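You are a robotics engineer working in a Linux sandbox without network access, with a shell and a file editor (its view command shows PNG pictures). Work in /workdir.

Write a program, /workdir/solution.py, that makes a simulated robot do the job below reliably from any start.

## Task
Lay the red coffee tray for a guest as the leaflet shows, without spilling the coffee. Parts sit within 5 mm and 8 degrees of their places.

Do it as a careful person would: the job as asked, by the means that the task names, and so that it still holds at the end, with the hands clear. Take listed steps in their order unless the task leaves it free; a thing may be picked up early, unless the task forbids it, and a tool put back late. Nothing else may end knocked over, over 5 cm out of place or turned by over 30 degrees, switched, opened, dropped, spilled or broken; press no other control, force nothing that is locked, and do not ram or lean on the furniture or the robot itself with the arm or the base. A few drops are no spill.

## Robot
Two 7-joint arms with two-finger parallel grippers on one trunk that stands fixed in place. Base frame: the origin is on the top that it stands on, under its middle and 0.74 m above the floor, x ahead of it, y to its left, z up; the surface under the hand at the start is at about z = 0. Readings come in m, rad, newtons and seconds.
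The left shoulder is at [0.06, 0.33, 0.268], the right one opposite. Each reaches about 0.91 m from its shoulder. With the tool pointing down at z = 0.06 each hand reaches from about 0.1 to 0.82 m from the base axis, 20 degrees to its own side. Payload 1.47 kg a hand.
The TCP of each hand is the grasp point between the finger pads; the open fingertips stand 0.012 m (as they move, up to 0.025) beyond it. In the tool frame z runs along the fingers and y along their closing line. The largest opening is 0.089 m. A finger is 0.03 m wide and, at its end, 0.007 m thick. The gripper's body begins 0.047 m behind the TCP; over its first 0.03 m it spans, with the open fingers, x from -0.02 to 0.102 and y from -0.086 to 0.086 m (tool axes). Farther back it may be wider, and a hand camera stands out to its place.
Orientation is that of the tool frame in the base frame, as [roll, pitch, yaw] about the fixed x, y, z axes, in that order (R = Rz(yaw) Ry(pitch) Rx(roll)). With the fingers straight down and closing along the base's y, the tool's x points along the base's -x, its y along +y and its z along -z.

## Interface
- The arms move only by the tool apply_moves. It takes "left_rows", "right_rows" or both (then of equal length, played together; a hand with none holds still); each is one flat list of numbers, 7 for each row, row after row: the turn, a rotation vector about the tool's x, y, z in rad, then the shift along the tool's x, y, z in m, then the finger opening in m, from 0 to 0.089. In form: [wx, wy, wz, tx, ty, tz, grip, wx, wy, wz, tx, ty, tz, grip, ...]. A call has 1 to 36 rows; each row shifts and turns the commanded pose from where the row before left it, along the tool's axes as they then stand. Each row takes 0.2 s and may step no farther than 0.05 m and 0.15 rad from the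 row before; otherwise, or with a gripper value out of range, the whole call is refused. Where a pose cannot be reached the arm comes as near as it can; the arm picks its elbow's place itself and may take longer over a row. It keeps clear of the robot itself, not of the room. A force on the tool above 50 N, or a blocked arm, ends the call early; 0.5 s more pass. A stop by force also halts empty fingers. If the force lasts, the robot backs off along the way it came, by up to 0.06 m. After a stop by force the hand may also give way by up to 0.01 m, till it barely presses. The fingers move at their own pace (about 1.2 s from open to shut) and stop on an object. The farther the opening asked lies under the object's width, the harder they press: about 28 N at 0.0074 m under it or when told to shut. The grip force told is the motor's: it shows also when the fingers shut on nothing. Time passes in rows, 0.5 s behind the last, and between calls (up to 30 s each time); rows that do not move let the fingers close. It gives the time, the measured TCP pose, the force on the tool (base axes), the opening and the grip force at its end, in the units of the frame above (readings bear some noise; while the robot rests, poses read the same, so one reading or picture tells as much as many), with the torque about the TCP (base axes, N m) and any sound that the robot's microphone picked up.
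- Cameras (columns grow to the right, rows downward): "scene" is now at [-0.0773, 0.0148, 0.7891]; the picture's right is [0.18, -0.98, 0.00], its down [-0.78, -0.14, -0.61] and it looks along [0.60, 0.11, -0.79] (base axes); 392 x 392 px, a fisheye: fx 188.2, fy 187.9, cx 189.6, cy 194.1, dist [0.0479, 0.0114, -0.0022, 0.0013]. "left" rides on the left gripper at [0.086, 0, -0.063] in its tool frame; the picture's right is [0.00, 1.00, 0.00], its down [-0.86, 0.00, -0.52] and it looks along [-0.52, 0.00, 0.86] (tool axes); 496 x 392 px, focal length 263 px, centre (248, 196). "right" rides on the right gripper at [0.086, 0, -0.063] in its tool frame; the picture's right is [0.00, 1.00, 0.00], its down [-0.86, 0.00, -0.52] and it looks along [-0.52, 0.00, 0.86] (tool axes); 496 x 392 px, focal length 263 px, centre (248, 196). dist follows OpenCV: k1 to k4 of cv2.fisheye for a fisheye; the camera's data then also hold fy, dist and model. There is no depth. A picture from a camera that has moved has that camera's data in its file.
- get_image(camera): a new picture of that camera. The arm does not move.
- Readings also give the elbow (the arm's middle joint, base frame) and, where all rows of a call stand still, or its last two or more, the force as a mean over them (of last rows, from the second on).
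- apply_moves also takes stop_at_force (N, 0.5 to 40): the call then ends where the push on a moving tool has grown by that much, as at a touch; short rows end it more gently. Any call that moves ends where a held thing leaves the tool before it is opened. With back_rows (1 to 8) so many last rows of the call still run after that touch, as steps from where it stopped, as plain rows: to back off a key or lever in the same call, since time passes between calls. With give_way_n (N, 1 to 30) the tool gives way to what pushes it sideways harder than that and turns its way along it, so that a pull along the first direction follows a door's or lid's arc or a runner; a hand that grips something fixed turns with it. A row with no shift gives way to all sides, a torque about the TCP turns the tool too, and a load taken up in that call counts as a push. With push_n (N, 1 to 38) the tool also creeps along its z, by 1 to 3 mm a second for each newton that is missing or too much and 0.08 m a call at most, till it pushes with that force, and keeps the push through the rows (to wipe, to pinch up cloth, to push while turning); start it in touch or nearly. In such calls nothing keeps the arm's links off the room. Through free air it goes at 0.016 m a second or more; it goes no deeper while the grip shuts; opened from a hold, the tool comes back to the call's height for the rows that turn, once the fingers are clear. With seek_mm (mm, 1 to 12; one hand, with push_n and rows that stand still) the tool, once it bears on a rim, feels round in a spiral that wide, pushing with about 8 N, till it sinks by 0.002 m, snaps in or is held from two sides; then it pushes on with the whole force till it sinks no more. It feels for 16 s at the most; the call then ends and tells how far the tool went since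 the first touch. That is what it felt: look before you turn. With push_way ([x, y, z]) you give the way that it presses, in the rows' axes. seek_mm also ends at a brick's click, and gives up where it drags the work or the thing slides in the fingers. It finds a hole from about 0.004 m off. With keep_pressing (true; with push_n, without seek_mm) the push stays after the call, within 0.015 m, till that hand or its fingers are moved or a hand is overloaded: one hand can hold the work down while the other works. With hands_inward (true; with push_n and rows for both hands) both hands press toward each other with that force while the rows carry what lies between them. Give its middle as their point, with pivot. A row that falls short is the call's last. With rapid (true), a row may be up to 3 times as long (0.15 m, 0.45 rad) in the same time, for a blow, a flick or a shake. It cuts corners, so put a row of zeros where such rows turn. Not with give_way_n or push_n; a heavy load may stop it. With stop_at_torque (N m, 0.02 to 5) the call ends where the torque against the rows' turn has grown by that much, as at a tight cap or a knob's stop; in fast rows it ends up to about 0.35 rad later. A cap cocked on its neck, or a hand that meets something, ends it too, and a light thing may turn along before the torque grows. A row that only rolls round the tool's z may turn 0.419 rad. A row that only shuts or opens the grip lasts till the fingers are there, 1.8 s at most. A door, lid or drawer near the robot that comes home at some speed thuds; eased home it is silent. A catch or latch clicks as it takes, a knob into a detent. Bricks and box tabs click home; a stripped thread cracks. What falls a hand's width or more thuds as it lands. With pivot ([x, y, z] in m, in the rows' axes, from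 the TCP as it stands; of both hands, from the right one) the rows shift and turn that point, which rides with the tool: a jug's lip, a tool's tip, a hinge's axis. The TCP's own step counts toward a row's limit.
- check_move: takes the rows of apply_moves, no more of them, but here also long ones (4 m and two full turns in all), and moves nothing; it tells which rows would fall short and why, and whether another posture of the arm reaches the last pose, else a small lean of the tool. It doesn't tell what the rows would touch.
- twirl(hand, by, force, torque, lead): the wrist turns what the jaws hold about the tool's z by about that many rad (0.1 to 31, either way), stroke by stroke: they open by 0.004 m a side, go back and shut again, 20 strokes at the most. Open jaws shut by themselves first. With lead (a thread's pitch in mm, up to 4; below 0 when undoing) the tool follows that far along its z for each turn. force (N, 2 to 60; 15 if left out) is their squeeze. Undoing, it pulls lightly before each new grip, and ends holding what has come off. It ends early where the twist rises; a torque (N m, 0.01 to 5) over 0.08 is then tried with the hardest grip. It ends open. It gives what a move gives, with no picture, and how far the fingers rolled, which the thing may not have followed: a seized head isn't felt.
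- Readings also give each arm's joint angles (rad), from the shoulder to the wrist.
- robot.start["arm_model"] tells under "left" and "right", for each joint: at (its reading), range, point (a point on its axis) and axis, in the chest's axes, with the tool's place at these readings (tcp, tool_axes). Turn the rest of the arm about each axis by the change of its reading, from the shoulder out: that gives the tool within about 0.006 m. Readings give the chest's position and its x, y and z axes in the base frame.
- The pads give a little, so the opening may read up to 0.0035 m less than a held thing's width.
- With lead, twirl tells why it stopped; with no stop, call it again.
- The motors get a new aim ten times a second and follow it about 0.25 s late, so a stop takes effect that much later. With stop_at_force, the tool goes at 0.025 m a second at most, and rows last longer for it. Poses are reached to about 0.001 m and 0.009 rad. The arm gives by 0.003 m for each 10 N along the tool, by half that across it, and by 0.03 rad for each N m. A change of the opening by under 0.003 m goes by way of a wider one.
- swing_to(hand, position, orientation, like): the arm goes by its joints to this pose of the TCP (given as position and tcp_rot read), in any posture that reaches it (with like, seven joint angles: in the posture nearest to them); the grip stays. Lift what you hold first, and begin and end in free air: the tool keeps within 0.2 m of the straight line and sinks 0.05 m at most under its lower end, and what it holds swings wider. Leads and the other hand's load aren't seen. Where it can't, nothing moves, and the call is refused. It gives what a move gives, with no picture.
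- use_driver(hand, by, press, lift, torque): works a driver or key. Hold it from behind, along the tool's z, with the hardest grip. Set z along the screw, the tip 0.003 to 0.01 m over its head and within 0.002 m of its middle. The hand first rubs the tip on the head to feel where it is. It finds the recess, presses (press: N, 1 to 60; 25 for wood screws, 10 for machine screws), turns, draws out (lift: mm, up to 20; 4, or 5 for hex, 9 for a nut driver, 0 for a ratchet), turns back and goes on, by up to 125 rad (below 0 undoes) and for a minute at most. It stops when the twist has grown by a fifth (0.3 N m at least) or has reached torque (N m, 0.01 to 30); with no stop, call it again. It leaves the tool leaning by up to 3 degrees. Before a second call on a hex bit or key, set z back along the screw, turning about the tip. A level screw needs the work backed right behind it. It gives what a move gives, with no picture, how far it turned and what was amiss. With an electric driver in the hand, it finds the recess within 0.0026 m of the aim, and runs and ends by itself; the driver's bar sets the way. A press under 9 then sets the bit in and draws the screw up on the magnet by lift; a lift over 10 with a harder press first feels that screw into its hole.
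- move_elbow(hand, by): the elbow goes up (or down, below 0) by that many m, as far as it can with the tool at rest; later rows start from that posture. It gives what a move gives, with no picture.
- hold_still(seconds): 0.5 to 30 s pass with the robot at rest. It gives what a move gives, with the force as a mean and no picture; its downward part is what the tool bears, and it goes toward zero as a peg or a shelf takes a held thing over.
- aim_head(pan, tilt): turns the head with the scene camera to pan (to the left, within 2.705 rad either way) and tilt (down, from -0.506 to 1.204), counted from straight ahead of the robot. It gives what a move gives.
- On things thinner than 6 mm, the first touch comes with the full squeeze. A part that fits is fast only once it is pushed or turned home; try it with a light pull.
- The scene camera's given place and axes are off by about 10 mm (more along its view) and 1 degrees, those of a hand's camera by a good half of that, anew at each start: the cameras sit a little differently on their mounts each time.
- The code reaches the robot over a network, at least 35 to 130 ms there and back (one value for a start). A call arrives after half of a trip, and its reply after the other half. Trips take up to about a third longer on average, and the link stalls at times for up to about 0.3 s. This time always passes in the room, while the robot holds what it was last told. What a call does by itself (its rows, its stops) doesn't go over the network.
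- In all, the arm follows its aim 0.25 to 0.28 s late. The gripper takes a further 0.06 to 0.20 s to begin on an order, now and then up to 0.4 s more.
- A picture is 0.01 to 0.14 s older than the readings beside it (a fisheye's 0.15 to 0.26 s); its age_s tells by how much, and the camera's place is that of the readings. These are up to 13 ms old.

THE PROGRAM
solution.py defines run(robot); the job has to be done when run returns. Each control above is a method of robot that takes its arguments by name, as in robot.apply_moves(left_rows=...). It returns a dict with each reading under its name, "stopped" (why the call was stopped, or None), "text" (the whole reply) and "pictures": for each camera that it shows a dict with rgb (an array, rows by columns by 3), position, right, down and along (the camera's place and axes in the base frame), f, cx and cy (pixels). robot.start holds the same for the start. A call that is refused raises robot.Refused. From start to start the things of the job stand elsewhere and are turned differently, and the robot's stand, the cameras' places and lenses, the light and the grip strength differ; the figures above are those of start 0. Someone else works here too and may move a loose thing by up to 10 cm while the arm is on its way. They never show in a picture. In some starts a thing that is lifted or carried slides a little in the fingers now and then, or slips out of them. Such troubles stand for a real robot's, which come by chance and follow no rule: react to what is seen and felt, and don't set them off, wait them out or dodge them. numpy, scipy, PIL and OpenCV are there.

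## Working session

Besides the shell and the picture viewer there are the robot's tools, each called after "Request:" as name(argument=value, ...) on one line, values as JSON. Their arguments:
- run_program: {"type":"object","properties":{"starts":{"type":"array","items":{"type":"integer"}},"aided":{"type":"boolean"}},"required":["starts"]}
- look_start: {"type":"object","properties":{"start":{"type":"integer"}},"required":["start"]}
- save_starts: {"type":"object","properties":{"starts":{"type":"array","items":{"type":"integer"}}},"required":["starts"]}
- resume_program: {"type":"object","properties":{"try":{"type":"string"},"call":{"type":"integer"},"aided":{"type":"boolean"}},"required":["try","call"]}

Start 0 reads:
t: 0.0
left_position: [0.3971, 0.2377, 0.3225]
left_tcp_rot: [-3.142, 0.0, 3.141]
left_wrist_force: [1.0, 0.2, 1.3]
left_torque: [0.02, 0.01, -0.05]
left_width: 0.0887
left_grasp_force: 0.2
left_joint angles: [0.627, -0.463, -0.284, 2.192, -0.127, 1.396, -2.749]
left_elbow: [-0.0044, 0.393, 0.5523]
right_position: [0.4379, -0.1494, 0.2898]
right_tcp_rot: [3.142, 0.0, -3.141]
right_wrist_force: [0.5, 0.6, -0.8]
right_torque: [-0.01, -0.01, -0.01]
right_width: 0.0886
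right_grasp_force: 0.2
right_joint angles: [1.454, -0.337, -0.88, 2.068, -0.267, 1.302, -2.466]
right_elbow: [0.091, -0.4011, 0.5558]
chest position: [0.0001, 0.0001, 0.268]
chest axes: [[1.0, -0.0002, 0.0], [0.0002, 1.0, 0.0], [0.0, 0.0, 1.0]]
head pan, tilt: [0.178, 0.913]
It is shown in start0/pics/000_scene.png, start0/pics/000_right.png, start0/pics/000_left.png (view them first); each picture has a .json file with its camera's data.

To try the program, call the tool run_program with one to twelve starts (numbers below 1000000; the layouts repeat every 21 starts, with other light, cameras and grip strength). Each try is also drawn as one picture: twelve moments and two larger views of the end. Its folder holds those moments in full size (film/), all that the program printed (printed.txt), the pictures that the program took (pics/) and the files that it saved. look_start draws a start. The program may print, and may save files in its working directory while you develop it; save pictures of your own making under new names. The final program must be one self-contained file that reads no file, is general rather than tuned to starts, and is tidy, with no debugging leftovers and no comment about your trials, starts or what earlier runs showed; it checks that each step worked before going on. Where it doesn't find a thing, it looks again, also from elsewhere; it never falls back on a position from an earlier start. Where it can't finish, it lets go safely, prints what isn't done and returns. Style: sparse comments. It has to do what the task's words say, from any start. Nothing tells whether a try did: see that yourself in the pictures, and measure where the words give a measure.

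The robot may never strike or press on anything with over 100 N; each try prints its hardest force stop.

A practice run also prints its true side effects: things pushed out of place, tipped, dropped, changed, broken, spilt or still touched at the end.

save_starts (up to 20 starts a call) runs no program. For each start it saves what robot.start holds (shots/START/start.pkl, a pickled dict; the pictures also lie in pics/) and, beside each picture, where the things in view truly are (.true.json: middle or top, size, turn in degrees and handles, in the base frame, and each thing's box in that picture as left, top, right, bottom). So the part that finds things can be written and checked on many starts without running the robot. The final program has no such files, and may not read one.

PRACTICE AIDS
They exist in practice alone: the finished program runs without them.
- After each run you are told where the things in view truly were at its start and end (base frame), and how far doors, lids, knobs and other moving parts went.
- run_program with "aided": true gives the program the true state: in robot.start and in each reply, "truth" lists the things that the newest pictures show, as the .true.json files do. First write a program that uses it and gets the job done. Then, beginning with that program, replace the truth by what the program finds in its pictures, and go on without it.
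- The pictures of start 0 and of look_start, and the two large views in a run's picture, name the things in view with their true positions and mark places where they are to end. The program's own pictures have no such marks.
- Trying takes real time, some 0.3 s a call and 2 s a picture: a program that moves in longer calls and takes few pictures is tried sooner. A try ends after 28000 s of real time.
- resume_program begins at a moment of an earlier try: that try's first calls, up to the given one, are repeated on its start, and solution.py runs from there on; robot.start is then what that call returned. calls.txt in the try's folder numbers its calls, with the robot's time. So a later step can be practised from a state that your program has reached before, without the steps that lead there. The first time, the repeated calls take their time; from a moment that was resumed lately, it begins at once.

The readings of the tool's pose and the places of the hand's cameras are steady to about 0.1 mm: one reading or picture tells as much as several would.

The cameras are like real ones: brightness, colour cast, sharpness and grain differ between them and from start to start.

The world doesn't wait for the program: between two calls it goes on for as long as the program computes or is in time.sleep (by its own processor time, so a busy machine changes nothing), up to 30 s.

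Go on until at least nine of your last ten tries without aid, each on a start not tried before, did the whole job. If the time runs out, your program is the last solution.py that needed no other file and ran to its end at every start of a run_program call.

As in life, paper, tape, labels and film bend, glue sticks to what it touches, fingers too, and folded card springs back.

```bash
cd /workdir; ls -laR . | head -50; for f in start0/pics/*.json; do echo $f; cat $f; echo; done; nproc; free -g; python3 -c "import cv2, scipy, numpy, sys; print(cv2.__version__, scipy.__version__, numpy.__version__, sys.version)"
```

```text
.:
total 16
drwxr-xr-x  4 agent agent 4096 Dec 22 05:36 .
drwxr-xr-x 22 root  root  4096 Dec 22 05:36 ..
drwxr-xr-x  2 agent agent 4096 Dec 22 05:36 pics
drwxr-xr-x  3 agent agent 4096 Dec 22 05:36 start0

./pics:
total 8
drwxr-xr-x 2 agent agent 4096 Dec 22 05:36 .
drwxr-xr-x 4 agent agent 4096 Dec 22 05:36 ..

./start0:
total 12
drwxr-xr-x 3 agent agent 4096 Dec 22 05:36 .
drwxr-xr-x 4 agent agent 4096 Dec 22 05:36 ..
drwxr-xr-x 2 agent agent 4096 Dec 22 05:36 pics

./start0/pics:
total 700
drwxr-xr-x 2 agent agent   4096 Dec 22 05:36 .
drwxr-xr-x 3 agent agent   4096 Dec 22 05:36 ..
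-rw-r--r-- 1 agent agent    193 Jan  1  1970 000_left.json
-rw-r--r-- 1 agent agent 254048 Jan  1  1970 000_left.png
-rw-r--r-- 1 agent agent    196 Jan  1  1970 000_right.json
-rw-r--r-- 1 agent agent 228530 Jan  1  1970 000_right.png
-rw-r--r-- 1 agent agent    274 Jan  1  1970 000_scene.json
-rw-r--r-- 1 agent agent 208520 Jan  1  1970 000_scene.png
start0/pics/000_left.json
{"position": [0.3097, 0.238, 0.3853], "right": [0.0019, 1.0, 0.0015], "down": [0.8552, -0.0024, 0.5184], "along": [0.5184, 0.0004, -0.8552], "f": 262.6, "cx": 248.0, "cy": 196.0, "age_s": 0.02}
start0/pics/000_right.json
{"position": [0.3518, -0.1483, 0.3537], "right": [0.0021, 1.0, 0.0015], "down": [0.8551, -0.0026, 0.5186], "along": [0.5186, 0.0002, -0.8551], "f": 262.6, "cx": 248.0, "cy": 196.0, "age_s": 0.026}
start0/pics/000_scene.json
{"position": [-0.0773, 0.0148, 0.7891], "right": [0.1762, -0.9844, 0.0], "down": [-0.7791, -0.1395, -0.6111], "along": [0.6016, 0.1077, -0.7915], "f": 188.2, "cx": 189.6, "cy": 194.1, "fy": 187.9, "dist": [0.0479, 0.0114, -0.0022, 0.0013], "model": "fisheye", "age_s": 0.23}
2
               total        used        free      shared  buff/cache   available
Mem:               3           0           3           0           0           3
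Swap:              0           0           0
4.12.0 1.16.1 2.3.5 3.13.15 (main, Aug  5 2026, 12:25:43) [GCC 15.3.0]
```

View /workdir/start0/pics/000_scene.png

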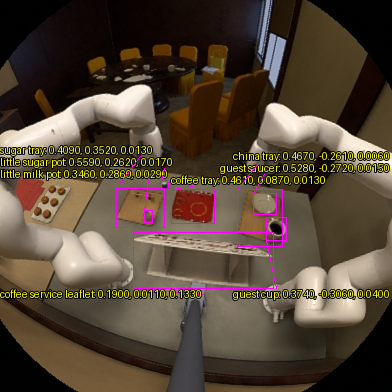

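View /workdir/start0/pics/000_right.png

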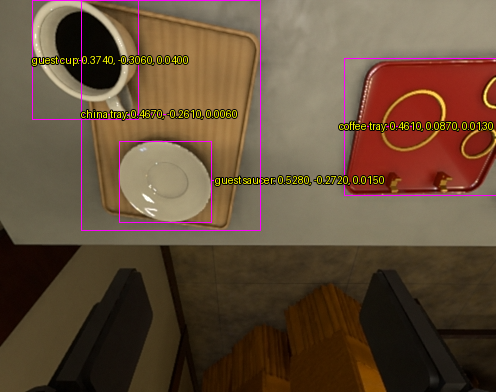

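View /workdir/start0/pics/000_left.png

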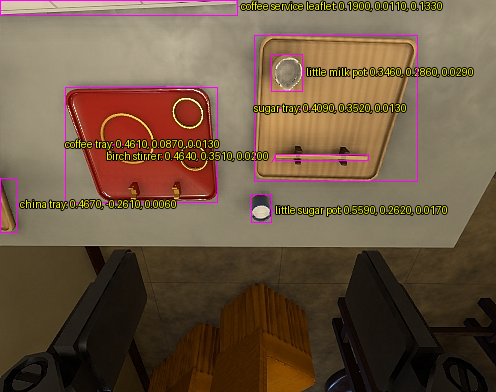

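Request:
save_starts(starts=[0,1,2,3,4,5,6,7,8,9,10,11,12,13,14,15,16,17,18,19])

```text
shots/0: start.pkl, pics/000_scene.true.json, pics/000_right.true.json, pics/000_left.true.json
shots/1: start.pkl, pics/000_scene.true.json, pics/000_right.true.json, pics/000_left.true.json
shots/2: start.pkl, pics/000_scene.true.json, pics/000_right.true.json, pics/000_left.true.json
shots/3: start.pkl, pics/000_scene.true.json, pics/000_right.true.json, pics/000_left.true.json
shots/4: start.pkl, pics/000_scene.true.json, pics/000_right.true.json, pics/000_left.true.json
shots/5: start.pkl, pics/000_scene.true.json, pics/000_right.true.json, pics/000_left.true.json
shots/6: start.pkl, pics/000_scene.true.json, pics/000_right.true.json, pics/000_left.true.json
shots/7: start.pkl, pics/000_scene.true.json, pics/000_right.true.json, pics/000_left.true.json
shots/8: start.pkl, pics/000_scene.true.json, pics/000_right.true.json, pics/000_left.true.json
shots/9: start.pkl, pics/000_scene.true.json, pics/000_right.true.json, pics/000_left.true.json
shots/10: start.pkl, pics/000_scene.true.json, pics/000_right.true.json, pics/000_left.true.json
shots/11: start.pkl, pics/000_scene.true.json, pics/000_right.true.json, pics/000_left.true.json
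shots/12: start.pkl, pics/000_scene.true.json, pics/000_right.true.json, pics/000_left.true.json
shots/13: start.pkl, pics/000_scene.true.json, pics/000_right.true.json, pics/000_left.true.json
shots/14: start.pkl, pics/000_scene.true.json, pics/000_right.true.json, pics/000_left.true.json
shots/15: start.pkl, pics/000_scene.true.json, pics/000_right.true.json, pics/000_left.true.json
shots/16: start.pkl, pics/000_scene.true.json, pics/000_right.true.json, pics/000_left.true.json
shots/17: start.pkl, pics/000_scene.true.json, pics/000_right.true.json, pics/000_left.true.json
shots/18: start.pkl, pics/000_scene.true.json, pics/000_right.true.json, pics/000_left.true.json
shots/19: start.pkl, pics/000_scene.true.json, pics/000_right.true.json, pics/000_left.true.json
```

Request:
look_start(start=1)

```text
t: 0.0
left_position: [0.4581, 0.0662, 0.2156]
left_tcp_rot: [-3.142, 0.0, -3.141]
left_wrist_force: [0.2, -0.2, -0.7]
left_torque: [0.03, -0.01, 0.01]
left_width: 0.0887
left_grasp_force: 0.1
left_joint angles: [0.476, 0.04, 0.11, 2.033, -0.005, 1.07, -2.552]
left_elbow: [0.1154, 0.2943, 0.5568]
right_position: [0.4609, -0.393, 0.2976]
right_tcp_rot: [-3.141, 0.0, -3.141]
right_wrist_force: [-0.8, -0.8, 0.8]
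right_torque: [0.01, -0.01, -0.02]
right_width: 0.0889
right_grasp_force: 0.0
right_joint angles: [-1.056, -0.363, 0.771, 2.091, 0.258, 1.325, 2.759]
right_elbow: [0.0572, -0.2534, 0.5568]
chest position: [0.0001, -0.0001, 0.268]
chest axes: [[1.0, 0.0, 0.0], [0.0, 1.0, 0.0], [0.0, 0.0, 1.0]]
head pan, tilt: [0.22, 0.874]
pictures: runs/002_start1/pics/000_scene.png, runs/002_start1/pics/000_right.png, runs/002_start1/pics/000_left.png
```

```bash
cd /workdir; ls -R shots/0 runs | head -40; cat shots/0/pics/000_scene.true.json; echo; cat shots/0/pics/000_left.true.json; echo;  cat shots/0/pics/000_right.true.json; python3 -c "
import pickle
d=pickle.load(open('shots/0/start.pkl','rb'))
for k,v in d.items():
    if k=='pictures':
        for c,p in v.items(): print(c,{a:(b if a!='rgb' else b.shape) for a,b in p.items()})
    else: print(k,repr(v))
"
```

```text
runs:
002_start1

runs/002_start1:
pics

runs/002_start1/pics:
000_left.json
000_left.png
000_right.json
000_right.png
000_scene.json
000_scene.png

shots/0:
pics
start.pkl

shots/0/pics:
000_left.json
000_left.png
000_left.true.json
000_right.json
000_right.png
000_right.true.json
000_scene.json
000_scene.png
000_scene.true.json
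{"time_s": 0.0, "things": [{"name": "coffee tray", "centre": [0.461, 0.087, 0.013], "size": [0.2, 0.18, 0.026], "yaw": 91.0, "tilt": 0, "foot_top_z": [0.0, 0.026], "box": [171, 189, 214, 223]}, {"name": "guest saucer", "centre": [0.528, -0.272, 0.015], "size": [0.13, 0.13, 0.02], "yaw": 80.0, "tilt": 0, "foot_top_z": [0.005, 0.025], "box": [253, 193, 276, 214]}, {"name": "guest cup", "centre": [0.374, -0.306, 0.04], "size": [0.109, 0.084, 0.069], "yaw": 16.0, "tilt": 1, "foot_top_z": [0.004, 0.075], "box": [266, 217, 286, 240]}, {"name": "little milk pot", "centre": [0.346, 0.286, 0.029], "size": [0.034, 0.034, 0.048], "yaw": 0.0, "tilt": 0, "foot_top_z": [0.005, 0.053], "box": [144, 210, 152, 222]}, {"name": "little sugar pot", "centre": [0.559, 0.262, 0.017], "size": [0.034, 0.034, 0.034], "yaw": -3.0, "tilt": 0, "foot_top_z": [0.0, 0.034], "box": [161, 181, 168, 189]}, {"name": "birch stirrer", "centre": [0.464, 0.351, 0.02], "size": [0.14, 0.006, 0.002], "yaw": 89.0, "tilt": 0, "foot_top_z": [0.019, 0.021]}, {"name": "china tray", "centre": [0.467, -0.261, 0.006], "size": [0.2, 0.28, 0.012], "yaw": 80.0, "tilt": 0, "foot_top_z": [0.0, 0.012], "box": [237, 189, 282, 246]}, {"name": "sugar tray", "centre": [0.409, 0.352, 0.013], "size": [0.2, 0.2, 0.026], "yaw": 89.0, "tilt": 0, "foot_top_z": [0.0, 0.026], "box": [116, 188, 164, 227]}, {"name": "coffee service leaflet", "centre": [0.19, 0.011, 0.133], "size": [0.42, 0.193, 0.265], "yaw": 93.0, "tilt": 0, "foot_top_z": [0.0, 0.265], "box": [133, 232, 273, 288]}]}
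{"time_s": 0.0, "things": [{"name": "coffee tray", "centre": [0.461, 0.087, 0.013], "size": [0.2, 0.18, 0.026], "yaw": 91.0, "tilt": 0, "foot_top_z": [0.0, 0.026], "box": [65, 87, 217, 202]}, {"name": "guest saucer", "centre": [0.528, -0.272, 0.015], "size": [0.13, 0.13, 0.02], "yaw": 80.0, "tilt": 0, "foot_top_z": [0.005, 0.025]}, {"name": "guest cup", "centre": [0.374, -0.306, 0.04], "size": [0.109, 0.084, 0.069], "yaw": 16.0, "tilt": 1, "foot_top_z": [0.004, 0.075]}, {"name": "little milk pot", "centre": [0.346, 0.286, 0.029], "size": [0.034, 0.034, 0.048], "yaw": 0.0, "tilt": 0, "foot_top_z": [0.005, 0.053], "box": [271, 54, 302, 91]}, {"name": "little sugar pot", "centre": [0.559, 0.262, 0.017], "size": [0.034, 0.034, 0.034], "yaw": -3.0, "tilt": 0, "foot_top_z": [0.0, 0.034], "box": [251, 194, 271, 222]}, {"name": "birch stirrer", "centre": [0.464, 0.351, 0.02], "size": [0.14, 0.006, 0.002], "yaw": 89.0, "tilt": 0, "foot_top_z": [0.019, 0.021], "box": [275, 154, 368, 160]}, {"name": "china tray", "centre": [0.467, -0.261, 0.006], "size": [0.2, 0.28, 0.012], "yaw": 80.0, "tilt": 0, "foot_top_z": [0.0, 0.012], "box": [0, 178, 16, 232]}, {"name": "sugar tray", "centre": [0.409, 0.352, 0.013], "size": [0.2, 0.2, 0.026], "yaw": 89.0, "tilt": 0, "foot_top_z": [0.0, 0.026], "box": [254, 35, 417, 181]}, {"name": "coffee service leaflet", "centre": [0.19, 0.011, 0.133], "size": [0.42, 0.193, 0.265], "yaw": 93.0, "tilt": 0, "foot_top_z": [0.0, 0.265], "box": [0, 0, 237, 15]}]}
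{"time_s": 0.0, "things": [{"name": "coffee tray", "centre": [0.461, 0.087, 0.013], "size": [0.2, 0.18, 0.026], "yaw": 91.0, "tilt": 0, "foot_top_z": [0.0, 0.026], "box": [344, 58, 496, 195]}, {"name": "guest saucer", "centre": [0.528, -0.272, 0.015], "size": [0.13, 0.13, 0.02], "yaw": 80.0, "tilt": 0, "foot_top_z": [0.005, 0.025], "box": [119, 141, 211, 222]}, {"name": "guest cup", "centre": [0.374, -0.306, 0.04], "size": [0.109, 0.084, 0.069], "yaw": 16.0, "tilt": 1, "foot_top_z": [0.004, 0.075], "box": [32, 0, 138, 119]}, {"name": "little milk pot", "centre": [0.346, 0.286, 0.029], "size": [0.034, 0.034, 0.048], "yaw": 0.0, "tilt": 0, "foot_top_z": [0.005, 0.053]}, {"name": "little sugar pot", "centre": [0.559, 0.262, 0.017], "size": [0.034, 0.034, 0.034], "yaw": -3.0, "tilt": 0, "foot_top_z": [0.0, 0.034]}, {"name": "birch stirrer", "centre": [0.464, 0.351, 0.02], "size": [0.14, 0.006, 0.002], "yaw": 89.0, "tilt": 0, "foot_top_z": [0.019, 0.021]}, {"name": "china tray", "centre": [0.467, -0.261, 0.006], "size": [0.2, 0.28, 0.012], "yaw": 80.0, "tilt": 0, "foot_top_z": [0.0, 0.012], "box": [81, 0, 260, 230]}, {"name": "sugar tray", "centre": [0.409, 0.352, 0.013], "size": [0.2, 0.2, 0.026], "yaw": 89.0, "tilt": 0, "foot_top_z": [0.0, 0.026]}, {"name": "coffee service leaflet", "centre": [0.19, 0.011, 0.133], "size": [0.42, 0.193, 0.265], "yaw": 93.0, "tilt": 0, "foot_top_z": [0.0, 0.265]}]}stopped None
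text 't: 0.0\nleft_position: [0.3971, 0.2377, 0.3225]\nleft_tcp_rot: [-3.142, 0.0, 3.141]\nleft_wrist_force: [1.0, 0.2, 1.3]\nleft_torque: [0.02, 0.01, -0.05]\nleft_width: 0.0887\nleft_grasp_force: 0.2\nleft_joint angles: [0.627, -0.463, -0.284, 2.192, -0.127, 1.396, -2.749]\nleft_elbow: [-0.0044, 0.393, 0.5523]\nright_position: [0.4379, -0.1494, 0.2898]\nright_tcp_rot: [3.142, 0.0, -3.141]\nright_wrist_force: [0.5, 0.6, -0.8]\nright_torque: [-0.01, -0.01, -0.01]\nright_width: 0.0886\nright_grasp_force: 0.2\nright_joint angles: [1.454, -0.337, -0.88, 2.068, -0.267, 1.302, -2.466]\nright_elbow: [0.091, -0.4011, 0.5558]\nchest position: [0.0001, 0.0001, 0.268]\nchest axes: [[1.0, -0.0002, 0.0], [0.0002, 1.0, 0.0], [0.0, 0.0, 1.0]]\nhead pan, tilt: [0.178, 0.913]'
t 0.0
left_position [0.3971, 0.2377, 0.3225]
left_tcp_rot [-3.142, 0.0, 3.141]
left_wrist_force [1.0, 0.2, 1.3]
left_torque [0.02, 0.01, -0.05]
left_width 0.0887
left_grasp_force 0.2
left_joint angles [0.627, -0.463, -0.284, 2.192, -0.127, 1.396, -2.749]
left_elbow [-0.0044, 0.393, 0.5523]
right_position [0.4379, -0.1494, 0.2898]
right_tcp_rot [3.142, 0.0, -3.141]
right_wrist_force [0.5, 0.6, -0.8]
right_torque [-0.01, -0.01, -0.01]
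right_width 0.0886
right_grasp_force 0.2
right_joint angles [1.454, -0.337, -0.88, 2.068, -0.267, 1.302, -2.466]
right_elbow [0.091, -0.4011, 0.5558]
chest position [0.0001, 0.0001, 0.268]
chest axes [[1.0, -0.0002, 0.0], [0.0002, 1.0, 0.0], [0.0, 0.0, 1.0]]
head pan, tilt [0.178, 0.913]
scene {'position': array([-0.0773,  0.0148,  0.7891]), 'right': array([ 0.1762, -0.9844,  0.    ]), 'down': array([-0.7791, -0.1395, -0.6111]), 'along': array([ 0.6016,  0.1077, -0.7915]), 'f': 188.2, 'cx': 189.6, 'cy': 194.1, 'fy': 187.9, 'dist': array([ 0.0479,  0.0114, -0.0022,  0.0013]), 'model': 'fisheye', 'age_s': 0.23, 'rgb': (392, 392, 3)}
right {'position': array([ 0.3518, -0.1483,  0.3537]), 'right': array([0.0021, 1.    , 0.0015]), 'down': array([ 0.8551, -0.0026,  0.5186]), 'along': array([ 5.186e-01,  2.000e-04, -8.551e-01]), 'f': 262.6, 'cx': 248.0, 'cy': 196.0, 'age_s': 0.026, 'rgb': (392, 496, 3)}
left {'position': array([0.3097, 0.238 , 0.3853]), 'right': array([0.0019, 1.    , 0.0015]), 'down': array([ 0.8552, -0.0024,  0.5184]), 'along': array([ 5.184e-01,  4.000e-04, -8.552e-01]), 'f': 262.6, 'cx': 248.0, 'cy': 196.0, 'age_s': 0.02, 'rgb': (392, 496, 3)}
arm_model {'left': {'at': [0.62657, -0.46304, -0.28397, 2.19283, -0.12741, 1.39714, -2.74854], 'range': [[-3.05433, 3.05433], [-2.02458, 2.05949], [-3.05433, 3.05433], [-0.05236, 3.15905], [-3.05433, 3.05433], [-1.65806, 3.10669], [-3.05433, 3.05433]], 'point': [[0.06, 0.33, 0.0], [0.06, 0.33, 0.0], [-0.046, 0.4067, 0.2622], [-0.0009, 0.3922, 0.2847], [0.3268, 0.267, 0.3012], [0.3268, 0.267, 0.3012], [0.397, 0.2378, 0.2042]], 'axis': [[0.0, 0.0, -1.0], [0.5864, 0.8101, 0.0], [0.3618, -0.2619, -0.8947], [0.3597, 0.9246, -0.1252], [-0.9098, 0.3774, 0.1729], [0.3832, 0.9237, 0.0], [0.0001, -0.0001, 1.0]], 'slides': [False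, False, False, False, False, False, False], 'tcp': [0.397, 0.2379, 0.0544], 'tool_axes': [[-1.0, 0.0002, 0.0001], [0.0002, 1.0, 0.0001], [-0.0001, 0.0001, -1.0]]}, 'right': {'at': [1.45334, -0.3372, -0.87982, 2.06856, -0.26756, 1.30219, -2.46667], 'range': [[-3.05433, 3.05433], [-2.02458, 2.05949], [-3.05433, 3.05433], [-0.05236, 3.15905], [-3.05433, 3.05433], [-1.65806, 3.10669], [-3.05433, 3.05433]], 'point': [[0.06, -0.33, 0.0], [0.06, -0.33, 0.0], [0.0486, -0.4263, 0.2765], [0.0925, -0.3996, 0.2876], [0.3787, -0.1969, 0.2688], [0.3787, -0.1969, 0.2688], [0.438, -0.1495, 0.1718]], 'axis': [[0.0, 0.0, 1.0], [-0.9931, 0.1172, 0.0], [-0.0388, -0.3285, 0.9437], [-0.5477, 0.7969, 0.2549], [0.7528, 0.6024, -0.2654], [-0.6247, 0.7808, 0.0], [-0.0001, 0.0, -1.0]], 'slides': [False, False, False, False, False, False, False], 'tcp': [0.438, -0.1495, 0.022], 'tool_axes': [[-1.0, 0.0002, 0.0001], [0.0002, 1.0, 0.0], [-0.0001, 0.0, -1.0]]}}
```

View /workdir/runs/002_start1/pics/000_scene.png

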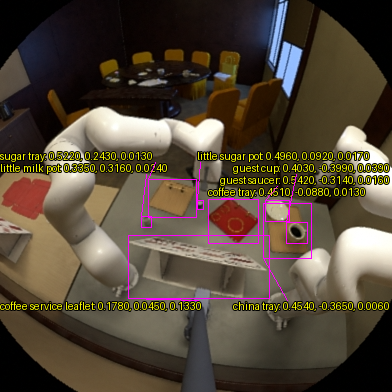

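View /workdir/runs/002_start1/pics/000_left.png

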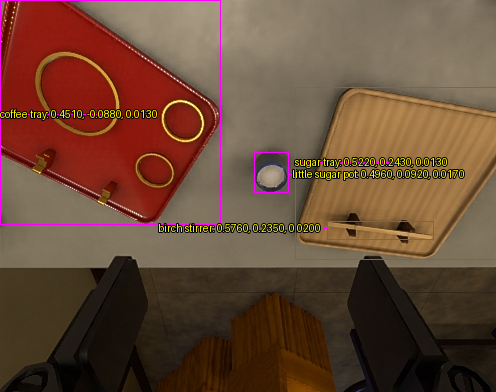

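```bash
cd /workdir; mkdir -p dev; cat > dev/mont.py <<'E'
import pickle, json, numpy as np, cv2
from PIL import Image
for cam in ['scene','left','right']:
    ims=[]
    for s in range(20):
        d=pickle.load(open(f'shots/{s}/start.pkl','rb'))
        im=d['pictures'][cam]['rgb'].copy()
        if cam=='scene': im=cv2.resize(im[130:330,70:330],None,fx=1.5,fy=1.5,interpolation=cv2.INTER_CUBIC)
        else: im=cv2.resize(im,None,fx=.78,fy=.78,interpolation=cv2.INTER_AREA)
        cv2.putText(im,str(s),(5,20),0,.7,(255,255,0),2)
        ims.append(im)
    Image.fromarray(np.vstack([np.hstack(ims[i*5:i*5+5]) for i in range(4)])).save(f'dev/m_{cam}.png')
for s in range(20):
    th={}
    for cam in ['scene','left','right']:
        for t in json.load(open(f'shots/{s}/pics/000_{cam}.true.json'))['things']: th[t['name']]=t
    d=pickle.load(open(f'shots/{s}/start.pkl','rb'))
    print(s,d['left_position'],d['right_position'],d['chest position'],d['pictures']['left']['f'],d['pictures']['right']['f'])
    for n,t in th.items(): print('   ',n,t['centre'],t['size'],t['yaw'],t['tilt'],t['foot_top_z'],{k:v for k,v in t.items() if k not in ('name','centre','size','yaw','tilt','foot_top_z','box')})
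E
python3 dev/mont.py
```

```text
0 [0.3971, 0.2377, 0.3225] [0.4379, -0.1494, 0.2898] [0.0001, 0.0001, 0.268] 262.6 262.6
    coffee tray [0.461, 0.087, 0.013] [0.2, 0.18, 0.026] 91.0 0 [0.0, 0.026] {}
    guest saucer [0.528, -0.272, 0.015] [0.13, 0.13, 0.02] 80.0 0 [0.005, 0.025] {}
    guest cup [0.374, -0.306, 0.04] [0.109, 0.084, 0.069] 16.0 1 [0.004, 0.075] {}
    little milk pot [0.346, 0.286, 0.029] [0.034, 0.034, 0.048] 0.0 0 [0.005, 0.053] {}
    little sugar pot [0.559, 0.262, 0.017] [0.034, 0.034, 0.034] -3.0 0 [0.0, 0.034] {}
    birch stirrer [0.464, 0.351, 0.02] [0.14, 0.006, 0.002] 89.0 0 [0.019, 0.021] {}
    china tray [0.467, -0.261, 0.006] [0.2, 0.28, 0.012] 80.0 0 [0.0, 0.012] {}
    sugar tray [0.409, 0.352, 0.013] [0.2, 0.2, 0.026] 89.0 0 [0.0, 0.026] {}
    coffee service leaflet [0.19, 0.011, 0.133] [0.42, 0.193, 0.265] 93.0 0 [0.0, 0.265] {}
1 [0.4581, 0.0662, 0.2156] [0.4609, -0.393, 0.2976] [0.0001, -0.0001, 0.268] 262.6 262.6
    coffee tray [0.451, -0.088, 0.013] [0.2, 0.18, 0.026] 55.0 0 [0.0, 0.026] {}
    guest saucer [0.542, -0.314, 0.016] [0.13, 0.13, 0.02] 95.0 1 [0.004, 0.027] {}
    guest cup [0.403, -0.399, 0.039] [0.109, 0.084, 0.069] -73.0 0 [0.005, 0.074] {}
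    little milk pot [0.335, 0.316, 0.024] [0.034, 0.034, 0.048] 91.0 0 [0.0, 0.048] {}
    little sugar pot [0.496, 0.092, 0.017] [0.034, 0.034, 0.034] 161.0 0 [0.0, 0.034] {}
    birch stirrer [0.576, 0.235, 0.02] [0.14, 0.006, 0.002] 81.0 0 [0.019, 0.021] {}
    sugar tray [0.522, 0.243, 0.013] [0.2, 0.2, 0.026] 81.0 0 [0.0, 0.026] {}
    china tray [0.454, -0.365, 0.006] [0.2, 0.28, 0.012] 95.0 0 [0.0, 0.012] {}
    coffee service leaflet [0.178, 0.045, 0.133] [0.42, 0.193, 0.265] 90.0 0 [0.0, 0.265] {}
2 [0.3657, 0.1397, 0.3128] [0.6651, -0.3302, 0.216] [-0.0001, -0.0, 0.268] 262.6 262.6
    coffee tray [0.532, 0.069, 0.013] [0.2, 0.18, 0.026] -84.0 0 [0.0, 0.026] {}
    guest saucer [0.51, -0.155, 0.015] [0.13, 0.13, 0.02] 95.0 0 [0.005, 0.026] {}
    guest cup [0.399, -0.241, 0.039] [0.109, 0.084, 0.069] 111.0 0 [0.005, 0.074] {}
    little milk pot [0.393, 0.378, 0.029] [0.034, 0.034, 0.048] -88.0 0 [0.005, 0.053] {}
    little sugar pot [0.29, 0.113, 0.017] [0.034, 0.034, 0.034] 177.0 0 [0.0, 0.034] {}
    birch stirrer [0.513, 0.362, 0.02] [0.14, 0.006, 0.002] 110.0 0 [0.019, 0.021] {}
    china tray [0.474, -0.221, 0.006] [0.2, 0.28, 0.012] 111.0 0 [0.0, 0.012] {}
    coffee service leaflet [0.157, 0.007, 0.133] [0.42, 0.193, 0.265] 90.0 0 [0.0, 0.265] {}
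    sugar tray [0.461, 0.344, 0.013] [0.2, 0.2, 0.026] 110.0 0 [0.0, 0.026] {}
3 [0.3787, 0.0996, 0.2934] [0.4571, -0.2946, 0.2505] [-0.0001, 0.0002, 0.2681] 262.6 262.6
    coffee tray [0.497, -0.072, 0.013] [0.2, 0.18, 0.026] 92.0 0 [0.0, 0.026] {}
    guest saucer [0.532, -0.379, 0.016] [0.13, 0.13, 0.02] -167.0 2 [0.004, 0.028] {}
    guest cup [0.357, -0.394, 0.039] [0.109, 0.084, 0.069] -44.0 0 [0.005, 0.074] {}
    little milk pot [0.52, 0.296, 0.029] [0.034, 0.034, 0.048] -95.0 0 [0.005, 0.053] {}
    little sugar pot [0.333, 0.14, 0.017] [0.034, 0.034, 0.034] 75.0 0 [0.0, 0.034] {}
    birch stirrer [0.575, 0.255, 0.02] [0.14, 0.006, 0.002] 82.0 0 [0.019, 0.021] {}
    china tray [0.445, -0.327, 0.006] [0.2, 0.28, 0.012] 91.0 0 [0.0, 0.012] {}
    coffee service leaflet [0.169, -0.033, 0.133] [0.42, 0.193, 0.265] 91.0 0 [0.0, 0.265] {}
    sugar tray [0.521, 0.263, 0.013] [0.2, 0.2, 0.026] 82.0 0 [0.0, 0.026] {}
4 [0.4153, 0.2042, 0.2719] [0.443, -0.1337, 0.2677] [0.0001, 0.0, 0.2679] 262.6 262.6
    coffee tray [0.454, 0.001, 0.013] [0.2, 0.18, 0.026] -57.0 0 [0.0, 0.026] {}
    guest saucer [0.543, -0.267, 0.015] [0.13, 0.13, 0.02] 101.0 0 [0.005, 0.025] {}
    guest cup [0.392, -0.286, 0.039] [0.109, 0.084, 0.069] 34.0 0 [0.005, 0.074] {}
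    little milk pot [0.413, 0.441, 0.029] [0.034, 0.034, 0.048] -41.0 0 [0.005, 0.053] {}
    little sugar pot [0.365, 0.342, 0.022] [0.034, 0.034, 0.034] -99.0 0 [0.005, 0.039] {}
    birch stirrer [0.488, 0.396, 0.02] [0.14, 0.006, 0.002] 120.0 0 [0.019, 0.021] {}
    china tray [0.482, -0.279, 0.006] [0.2, 0.28, 0.012] 101.0 0 [0.0, 0.012] {}
    sugar tray [0.44, 0.369, 0.013] [0.2, 0.2, 0.026] 120.0 0 [0.0, 0.026] {}
    coffee service leaflet [0.173, 0.043, 0.133] [0.42, 0.193, 0.265] 86.0 0 [0.0, 0.265] {}
5 [0.4068, 0.2206, 0.3047] [0.4426, -0.135, 0.2759] [-0.0002, 0.0, 0.2678] 262.6 262.6
    coffee tray [0.534, 0.0, 0.013] [0.2, 0.18, 0.026] 1.0 0 [0.0, 0.026] {}
    guest saucer [0.536, -0.291, 0.015] [0.13, 0.13, 0.02] -167.0 0 [0.005, 0.025] {}
    guest cup [0.398, -0.221, 0.039] [0.109, 0.084, 0.069] -91.0 0 [0.005, 0.074] {}
    little milk pot [0.307, 0.219, 0.024] [0.034, 0.034, 0.048] -51.0 0 [0.0, 0.048] {}
    little sugar pot [0.59, 0.364, 0.017] [0.034, 0.034, 0.034] -76.0 0 [0.0, 0.034] {}
    birch stirrer [0.562, 0.224, 0.02] [0.14, 0.006, 0.002] 90.0 0 [0.019, 0.021] {}
    china tray [0.468, -0.249, 0.006] [0.2, 0.28, 0.012] 93.0 0 [0.0, 0.012] {}
    sugar tray [0.507, 0.224, 0.013] [0.2, 0.2, 0.026] 90.0 0 [0.0, 0.026] {}
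    coffee service leaflet [0.188, -0.035, 0.133] [0.42, 0.193, 0.265] 92.0 0 [0.0, 0.265] {}
6 [0.4251, 0.1829, 0.2762] [0.3662, -0.1393, 0.3147] [0.0001, -0.0001, 0.2682] 262.6 262.6
    coffee tray [0.462, 0.139, 0.013] [0.2, 0.18, 0.026] -92.0 0 [0.0, 0.026] {}
    guest saucer [0.548, -0.232, 0.015] [0.13, 0.13, 0.02] -48.0 1 [0.004, 0.027] {}
    guest cup [0.401, -0.286, 0.039] [0.109, 0.084, 0.069] 94.0 0 [0.005, 0.074] {}
    little milk pot [0.616, 0.236, 0.024] [0.034, 0.034, 0.048] 93.0 0 [0.0, 0.048] {}
    little sugar pot [0.602, 0.112, 0.017] [0.034, 0.034, 0.034] 16.0 0 [0.0, 0.034] {}
    birch stirrer [0.498, 0.366, 0.02] [0.14, 0.006, 0.002] 83.0 0 [0.019, 0.021] {}
    sugar tray [0.444, 0.372, 0.013] [0.2, 0.2, 0.026] 83.0 0 [0.0, 0.026] {}
    coffee service leaflet [0.172, 0.051, 0.133] [0.42, 0.193, 0.265] 87.0 0 [0.0, 0.265] {}
    china tray [0.48, -0.287, 0.006] [0.2, 0.28, 0.012] 94.0 0 [0.0, 0.012] {}
7 [0.4038, 0.2259, 0.2616] [0.4454, -0.1254, 0.2475] [-0.0, -0.0, 0.268] 262.6 262.6
    coffee tray [0.518, 0.105, 0.013] [0.2, 0.18, 0.026] -89.0 0 [0.0, 0.026] {}
    guest saucer [0.565, -0.106, 0.016] [0.13, 0.13, 0.02] -106.0 1 [0.004, 0.028] {}
    guest cup [0.38, -0.197, 0.04] [0.109, 0.084, 0.069] 79.0 1 [0.004, 0.075] {}
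    little milk pot [0.437, 0.358, 0.029] [0.034, 0.034, 0.048] 88.0 0 [0.005, 0.053] {}
    little sugar pot [0.584, 0.298, 0.017] [0.034, 0.034, 0.034] -180.0 0 [0.0, 0.034] {}
    birch stirrer [0.47, 0.369, 0.02] [0.14, 0.006, 0.002] 94.0 0 [0.019, 0.021] {}
    china tray [0.476, -0.151, 0.006] [0.2, 0.28, 0.012] 85.0 0 [0.0, 0.012] {}
    sugar tray [0.415, 0.365, 0.013] [0.2, 0.2, 0.026] 94.0 0 [0.0, 0.026] {}
    coffee service leaflet [0.187, 0.03, 0.133] [0.42, 0.193, 0.265] 93.0 0 [0.0, 0.265] {}
8 [0.4282, 0.1757, 0.3006] [0.4319, -0.1663, 0.2667] [0.0, -0.0001, 0.2679] 262.6 262.6
    coffee tray [0.491, 0.002, 0.013] [0.2, 0.18, 0.026] -86.0 0 [0.0, 0.026] {}
    guest saucer [0.525, -0.311, 0.015] [0.13, 0.13, 0.02] -15.0 0 [0.005, 0.025] {}
    guest cup [0.392, -0.211, 0.039] [0.109, 0.084, 0.069] 108.0 0 [0.005, 0.074] {}
    little milk pot [0.303, 0.282, 0.024] [0.034, 0.034, 0.048] 175.0 0 [0.0, 0.048] {}
    little sugar pot [0.6, 0.146, 0.017] [0.034, 0.034, 0.034] 101.0 0 [0.0, 0.034] {}
    birch stirrer [0.509, 0.275, 0.02] [0.14, 0.006, 0.002] 90.0 0 [0.019, 0.021] {}
    china tray [0.468, -0.267, 0.006] [0.2, 0.28, 0.012] 72.0 0 [0.0, 0.012] {}
    sugar tray [0.454, 0.275, 0.013] [0.2, 0.2, 0.026] 90.0 0 [0.0, 0.026] {}
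    coffee service leaflet [0.179, -0.03, 0.133] [0.42, 0.193, 0.265] 88.0 0 [0.0, 0.265] {}
9 [0.3725, 0.1208, 0.304] [0.3979, -0.2363, 0.3012] [-0.0, -0.0001, 0.2682] 262.6 262.6
    coffee tray [0.474, -0.09, 0.013] [0.2, 0.18, 0.026] 94.0 0 [0.0, 0.026] {}
    guest saucer [0.514, -0.413, 0.016] [0.13, 0.13, 0.02] -32.0 1 [0.004, 0.027] {}
    guest cup [0.331, -0.376, 0.039] [0.109, 0.084, 0.069] -161.0 0 [0.005, 0.074] {}
    little milk pot [0.604, 0.058, 0.024] [0.034, 0.034, 0.048] 120.0 0 [0.0, 0.048] {}
    little sugar pot [0.591, 0.202, 0.017] [0.034, 0.034, 0.034] -130.0 0 [0.0, 0.034] {}
    birch stirrer [0.484, 0.208, 0.02] [0.14, 0.006, 0.002] 96.0 0 [0.019, 0.021] {}
    coffee service leaflet [0.191, 0.02, 0.133] [0.42, 0.193, 0.265] 86.0 0 [0.0, 0.265] {}
    sugar tray [0.429, 0.202, 0.013] [0.2, 0.2, 0.026] 96.0 0 [0.0, 0.026] {}
    china tray [0.449, -0.358, 0.006] [0.2, 0.28, 0.012] 87.0 0 [0.0, 0.012] {}
10 [0.4836, 0.0987, 0.2657] [0.5022, -0.4261, 0.3096] [-0.0001, 0.0, 0.268] 262.6 262.6
    coffee tray [0.45, -0.134, 0.013] [0.2, 0.18, 0.026] 3.0 0 [0.0, 0.026] {}
    guest saucer [0.536, -0.377, 0.015] [0.13, 0.13, 0.02] 113.0 0 [0.005, 0.025] {}
    guest cup [0.358, -0.367, 0.039] [0.109, 0.084, 0.069] 67.0 0 [0.005, 0.074] {}
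    little milk pot [0.591, 0.082, 0.024] [0.034, 0.034, 0.048] 164.0 0 [0.0, 0.048] {}
    little sugar pot [0.371, 0.196, 0.022] [0.034, 0.034, 0.034] 119.0 0 [0.005, 0.039] {}
    birch stirrer [0.497, 0.16, 0.02] [0.14, 0.006, 0.002] 84.0 0 [0.019, 0.021] {}
    sugar tray [0.442, 0.165, 0.013] [0.2, 0.2, 0.026] 84.0 0 [0.0, 0.026] {}
    china tray [0.453, -0.403, 0.006] [0.2, 0.28, 0.012] 89.0 0 [0.0, 0.012] {}
    coffee service leaflet [0.202, -0.039, 0.133] [0.42, 0.193, 0.265] 88.0 0 [0.0, 0.265] {}
11 [0.4505, 0.1064, 0.2462] [0.3919, -0.2464, 0.3202] [0.0, 0.0001, 0.2681] 262.6 262.6
    coffee tray [0.525, -0.036, 0.013] [0.2, 0.18, 0.026] 89.0 0 [0.0, 0.026] {}
    guest saucer [0.557, -0.322, 0.015] [0.13, 0.13, 0.02] 136.0 0 [0.005, 0.025] {}
    guest cup [0.378, -0.309, 0.039] [0.109, 0.084, 0.069] 91.0 0 [0.005, 0.074] {}
    little milk pot [0.608, 0.218, 0.024] [0.034, 0.034, 0.048] -27.0 0 [0.0, 0.048] {}
    little sugar pot [0.545, 0.168, 0.017] [0.034, 0.034, 0.034] -160.0 0 [0.0, 0.034] {}
    birch stirrer [0.505, 0.35, 0.02] [0.14, 0.006, 0.002] 81.0 0 [0.019, 0.021] {}
    coffee service leaflet [0.177, -0.006, 0.133] [0.42, 0.193, 0.265] 85.0 0 [0.0, 0.265] {}
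    china tray [0.484, -0.282, 0.006] [0.2, 0.28, 0.012] 81.0 0 [0.0, 0.012] {}
    sugar tray [0.451, 0.358, 0.013] [0.2, 0.2, 0.026] 81.0 0 [0.0, 0.026] {}
12 [0.3745, 0.1151, 0.3125] [0.6653, -0.33, 0.2161] [-0.0, -0.0002, 0.2681] 262.6 262.6
    coffee tray [0.445, -0.016, 0.013] [0.2, 0.18, 0.026] 165.0 0 [0.0, 0.026] {}
    guest saucer [0.526, -0.293, 0.015] [0.13, 0.13, 0.02] 76.0 0 [0.005, 0.025] {}
    guest cup [0.392, -0.251, 0.039] [0.109, 0.084, 0.069] 76.0 0 [0.005, 0.074] {}
    little milk pot [0.504, 0.418, 0.029] [0.034, 0.034, 0.048] -57.0 0 [0.005, 0.053] {}
    little sugar pot [0.571, 0.185, 0.017] [0.034, 0.034, 0.034] 20.0 0 [0.0, 0.034] {}
    birch stirrer [0.541, 0.341, 0.02] [0.14, 0.006, 0.002] 67.0 0 [0.019, 0.021] {}
    china tray [0.466, -0.278, 0.006] [0.2, 0.28, 0.012] 76.0 0 [0.0, 0.012] {}
    coffee service leaflet [0.18, 0.063, 0.133] [0.42, 0.193, 0.265] 90.0 0 [0.0, 0.265] {}
    sugar tray [0.49, 0.362, 0.013] [0.2, 0.2, 0.026] 67.0 0 [0.0, 0.026] {}
13 [0.4592, 0.0587, 0.2153] [0.4184, -0.2663, 0.315] [-0.0001, -0.0002, 0.2679] 262.6 262.6
    coffee tray [0.484, -0.061, 0.013] [0.2, 0.18, 0.026] -131.0 0 [0.0, 0.026] {}
    guest saucer [0.568, -0.361, 0.016] [0.13, 0.13, 0.02] -126.0 1 [0.004, 0.027] {}
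    guest cup [0.387, -0.417, 0.039] [0.109, 0.084, 0.069] -96.0 0 [0.005, 0.074] {}
    little milk pot [0.441, 0.207, 0.029] [0.034, 0.034, 0.048] 161.0 0 [0.005, 0.053] {}
    little sugar pot [0.62, 0.181, 0.017] [0.034, 0.034, 0.034] 66.0 0 [0.0, 0.034] {}
    birch stirrer [0.478, 0.267, 0.02] [0.14, 0.006, 0.002] 94.0 0 [0.019, 0.021] {}
    sugar tray [0.423, 0.263, 0.013] [0.2, 0.2, 0.026] 94.0 0 [0.0, 0.026] {}
    coffee service leaflet [0.193, -0.016, 0.133] [0.42, 0.193, 0.265] 92.0 0 [0.0, 0.265] {}
    china tray [0.469, -0.389, 0.006] [0.2, 0.28, 0.012] 76.0 0 [0.0, 0.012] {}
14 [0.4465, 0.1223, 0.2613] [0.3857, -0.2556, 0.3027] [-0.0, 0.0002, 0.268] 262.6 262.6
    coffee tray [0.407, -0.055, 0.013] [0.2, 0.18, 0.026] 179.0 0 [0.0, 0.026] {}
    guest saucer [0.565, -0.302, 0.015] [0.13, 0.13, 0.02] 49.0 0 [0.005, 0.025] {}
    guest cup [0.393, -0.329, 0.039] [0.109, 0.084, 0.069] 102.0 0 [0.005, 0.074] {}
    little milk pot [0.611, -0.116, 0.024] [0.034, 0.034, 0.048] 41.0 0 [0.0, 0.048] {}
    little sugar pot [0.556, 0.056, 0.017] [0.034, 0.034, 0.034] 110.0 0 [0.0, 0.034] {}
    birch stirrer [0.582, 0.205, 0.02] [0.14, 0.006, 0.002] 92.0 0 [0.019, 0.021] {}
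    sugar tray [0.527, 0.203, 0.013] [0.2, 0.2, 0.026] 92.0 0 [0.0, 0.026] {}
    china tray [0.493, -0.352, 0.006] [0.2, 0.28, 0.012] 98.0 0 [0.0, 0.012] {}
    coffee service leaflet [0.167, -0.025, 0.133] [0.42, 0.193, 0.265] 89.0 0 [0.0, 0.265] {}
15 [0.4406, 0.1419, 0.285] [0.4053, -0.2234, 0.3186] [-0.0002, -0.0, 0.2681] 262.6 262.6
    coffee tray [0.482, -0.094, 0.013] [0.2, 0.18, 0.026] 156.0 0 [0.0, 0.026] {}
    guest saucer [0.544, -0.414, 0.016] [0.13, 0.13, 0.02] -88.0 1 [0.004, 0.027] {}
    guest cup [0.394, -0.363, 0.039] [0.109, 0.084, 0.069] -17.0 0 [0.005, 0.074] {}
    little milk pot [0.502, 0.091, 0.024] [0.034, 0.034, 0.048] 69.0 0 [0.0, 0.048] {}
    little sugar pot [0.595, 0.308, 0.017] [0.034, 0.034, 0.034] 110.0 0 [0.0, 0.034] {}
    birch stirrer [0.487, 0.286, 0.02] [0.14, 0.006, 0.002] 104.0 0 [0.019, 0.021] {}
    sugar tray [0.433, 0.273, 0.013] [0.2, 0.2, 0.026] 104.0 0 [0.0, 0.026] {}
    coffee service leaflet [0.183, 0.025, 0.133] [0.42, 0.193, 0.265] 85.0 0 [0.0, 0.265] {}
    china tray [0.48, -0.361, 0.006] [0.2, 0.28, 0.012] 88.0 0 [0.0, 0.012] {}
16 [0.4481, 0.1165, 0.2566] [0.5498, -0.33, 0.2566] [0.0002, -0.0, 0.2682] 262.6 262.6
    coffee tray [0.501, -0.107, 0.013] [0.2, 0.18, 0.026] 152.0 0 [0.0, 0.026] {}
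    guest saucer [0.538, -0.381, 0.015] [0.13, 0.13, 0.02] 87.0 0 [0.005, 0.025] {}
    guest cup [0.381, -0.349, 0.039] [0.109, 0.084, 0.069] -79.0 0 [0.005, 0.074] {}
    little milk pot [0.324, 0.095, 0.024] [0.034, 0.034, 0.048] -36.0 0 [0.0, 0.048] {}
    little sugar pot [0.32, 0.219, 0.017] [0.034, 0.034, 0.034] -8.0 0 [0.0, 0.034] {}
    birch stirrer [0.522, 0.245, 0.02] [0.14, 0.006, 0.002] 86.0 0 [0.019, 0.021] {}
    china tray [0.476, -0.378, 0.006] [0.2, 0.28, 0.012] 87.0 0 [0.0, 0.012] {}
    sugar tray [0.467, 0.249, 0.013] [0.2, 0.2, 0.026] 86.0 0 [0.0, 0.026] {}
    coffee service leaflet [0.173, 0.021, 0.133] [0.42, 0.193, 0.265] 94.0 0 [0.0, 0.265] {}
17 [0.4649, 0.2566, 0.2929] [0.3793, -0.0976, 0.3238] [-0.0, -0.0002, 0.2682] 262.6 262.6
    coffee tray [0.492, 0.046, 0.013] [0.2, 0.18, 0.026] -138.0 0 [0.0, 0.026] {}
    guest saucer [0.536, -0.276, 0.015] [0.13, 0.13, 0.02] 89.0 0 [0.005, 0.025] {}
    guest cup [0.385, -0.188, 0.039] [0.109, 0.084, 0.069] 164.0 0 [0.005, 0.074] {}
    little milk pot [0.618, 0.356, 0.024] [0.034, 0.034, 0.048] -118.0 0 [0.0, 0.048] {}
    little sugar pot [0.301, 0.297, 0.017] [0.034, 0.034, 0.034] 162.0 0 [0.0, 0.034] {}
    birch stirrer [0.519, 0.339, 0.02] [0.14, 0.006, 0.002] 92.0 0 [0.019, 0.021] {}
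    sugar tray [0.464, 0.337, 0.013] [0.2, 0.2, 0.026] 92.0 0 [0.0, 0.026] {}
    coffee service leaflet [0.177, -0.004, 0.133] [0.42, 0.193, 0.265] 94.0 0 [0.0, 0.265] {}
    china tray [0.469, -0.249, 0.006] [0.2, 0.28, 0.012] 90.0 0 [0.0, 0.012] {}
18 [0.4492, 0.1115, 0.244] [0.4248, -0.1836, 0.2683] [-0.0, 0.0001, 0.2679] 262.6 262.6
    coffee tray [0.45, -0.013, 0.013] [0.2, 0.18, 0.026] 166.0 0 [0.0, 0.026] {}
    guest saucer [0.583, -0.273, 0.016] [0.13, 0.13, 0.02] -71.0 2 [0.003, 0.029] {}
    guest cup [0.373, -0.266, 0.039] [0.109, 0.084, 0.069] 146.0 0 [0.005, 0.074] {}
    little milk pot [0.468, 0.463, 0.024] [0.034, 0.034, 0.048] -123.0 0 [0.0, 0.048] {}
    little sugar pot [0.605, 0.179, 0.017] [0.034, 0.034, 0.034] 2.0 0 [0.0, 0.034] {}
    birch stirrer [0.489, 0.237, 0.02] [0.14, 0.006, 0.002] 69.0 0 [0.019, 0.021] {}
    sugar tray [0.438, 0.257, 0.013] [0.2, 0.2, 0.026] 69.0 0 [0.0, 0.026] {}
    china tray [0.491, -0.255, 0.006] [0.2, 0.28, 0.012] 85.0 0 [0.0, 0.012] {}
    coffee service leaflet [0.185, -0.04, 0.133] [0.42, 0.193, 0.265] 89.0 0 [0.0, 0.265] {}
19 [0.3918, 0.2462, 0.3209] [0.4363, -0.1545, 0.2649] [-0.0, -0.0002, 0.268] 262.6 262.6
    coffee tray [0.43, 0.002, 0.013] [0.2, 0.18, 0.026] -93.0 0 [0.0, 0.026] {}
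    guest saucer [0.529, -0.345, 0.015] [0.13, 0.13, 0.02] -159.0 1 [0.005, 0.026] {}
    guest cup [0.372, -0.239, 0.039] [0.109, 0.084, 0.069] 116.0 0 [0.005, 0.074] {}
    little milk pot [0.31, 0.205, 0.024] [0.034, 0.034, 0.048] -117.0 0 [0.0, 0.048] {}
    little sugar pot [0.549, 0.379, 0.017] [0.034, 0.034, 0.034] 110.0 0 [0.0, 0.034] {}
    birch stirrer [0.533, 0.254, 0.02] [0.14, 0.006, 0.002] 77.0 0 [0.019, 0.021] {}
    china tray [0.443, -0.296, 0.006] [0.2, 0.28, 0.012] 87.0 0 [0.0, 0.012] {}
    sugar tray [0.479, 0.266, 0.013] [0.2, 0.2, 0.026] 77.0 0 [0.0, 0.026] {}
    coffee service leaflet [0.167, -0.055, 0.133] [0.42, 0.193, 0.265] 93.0 0 [0.0, 0.265] {}
```

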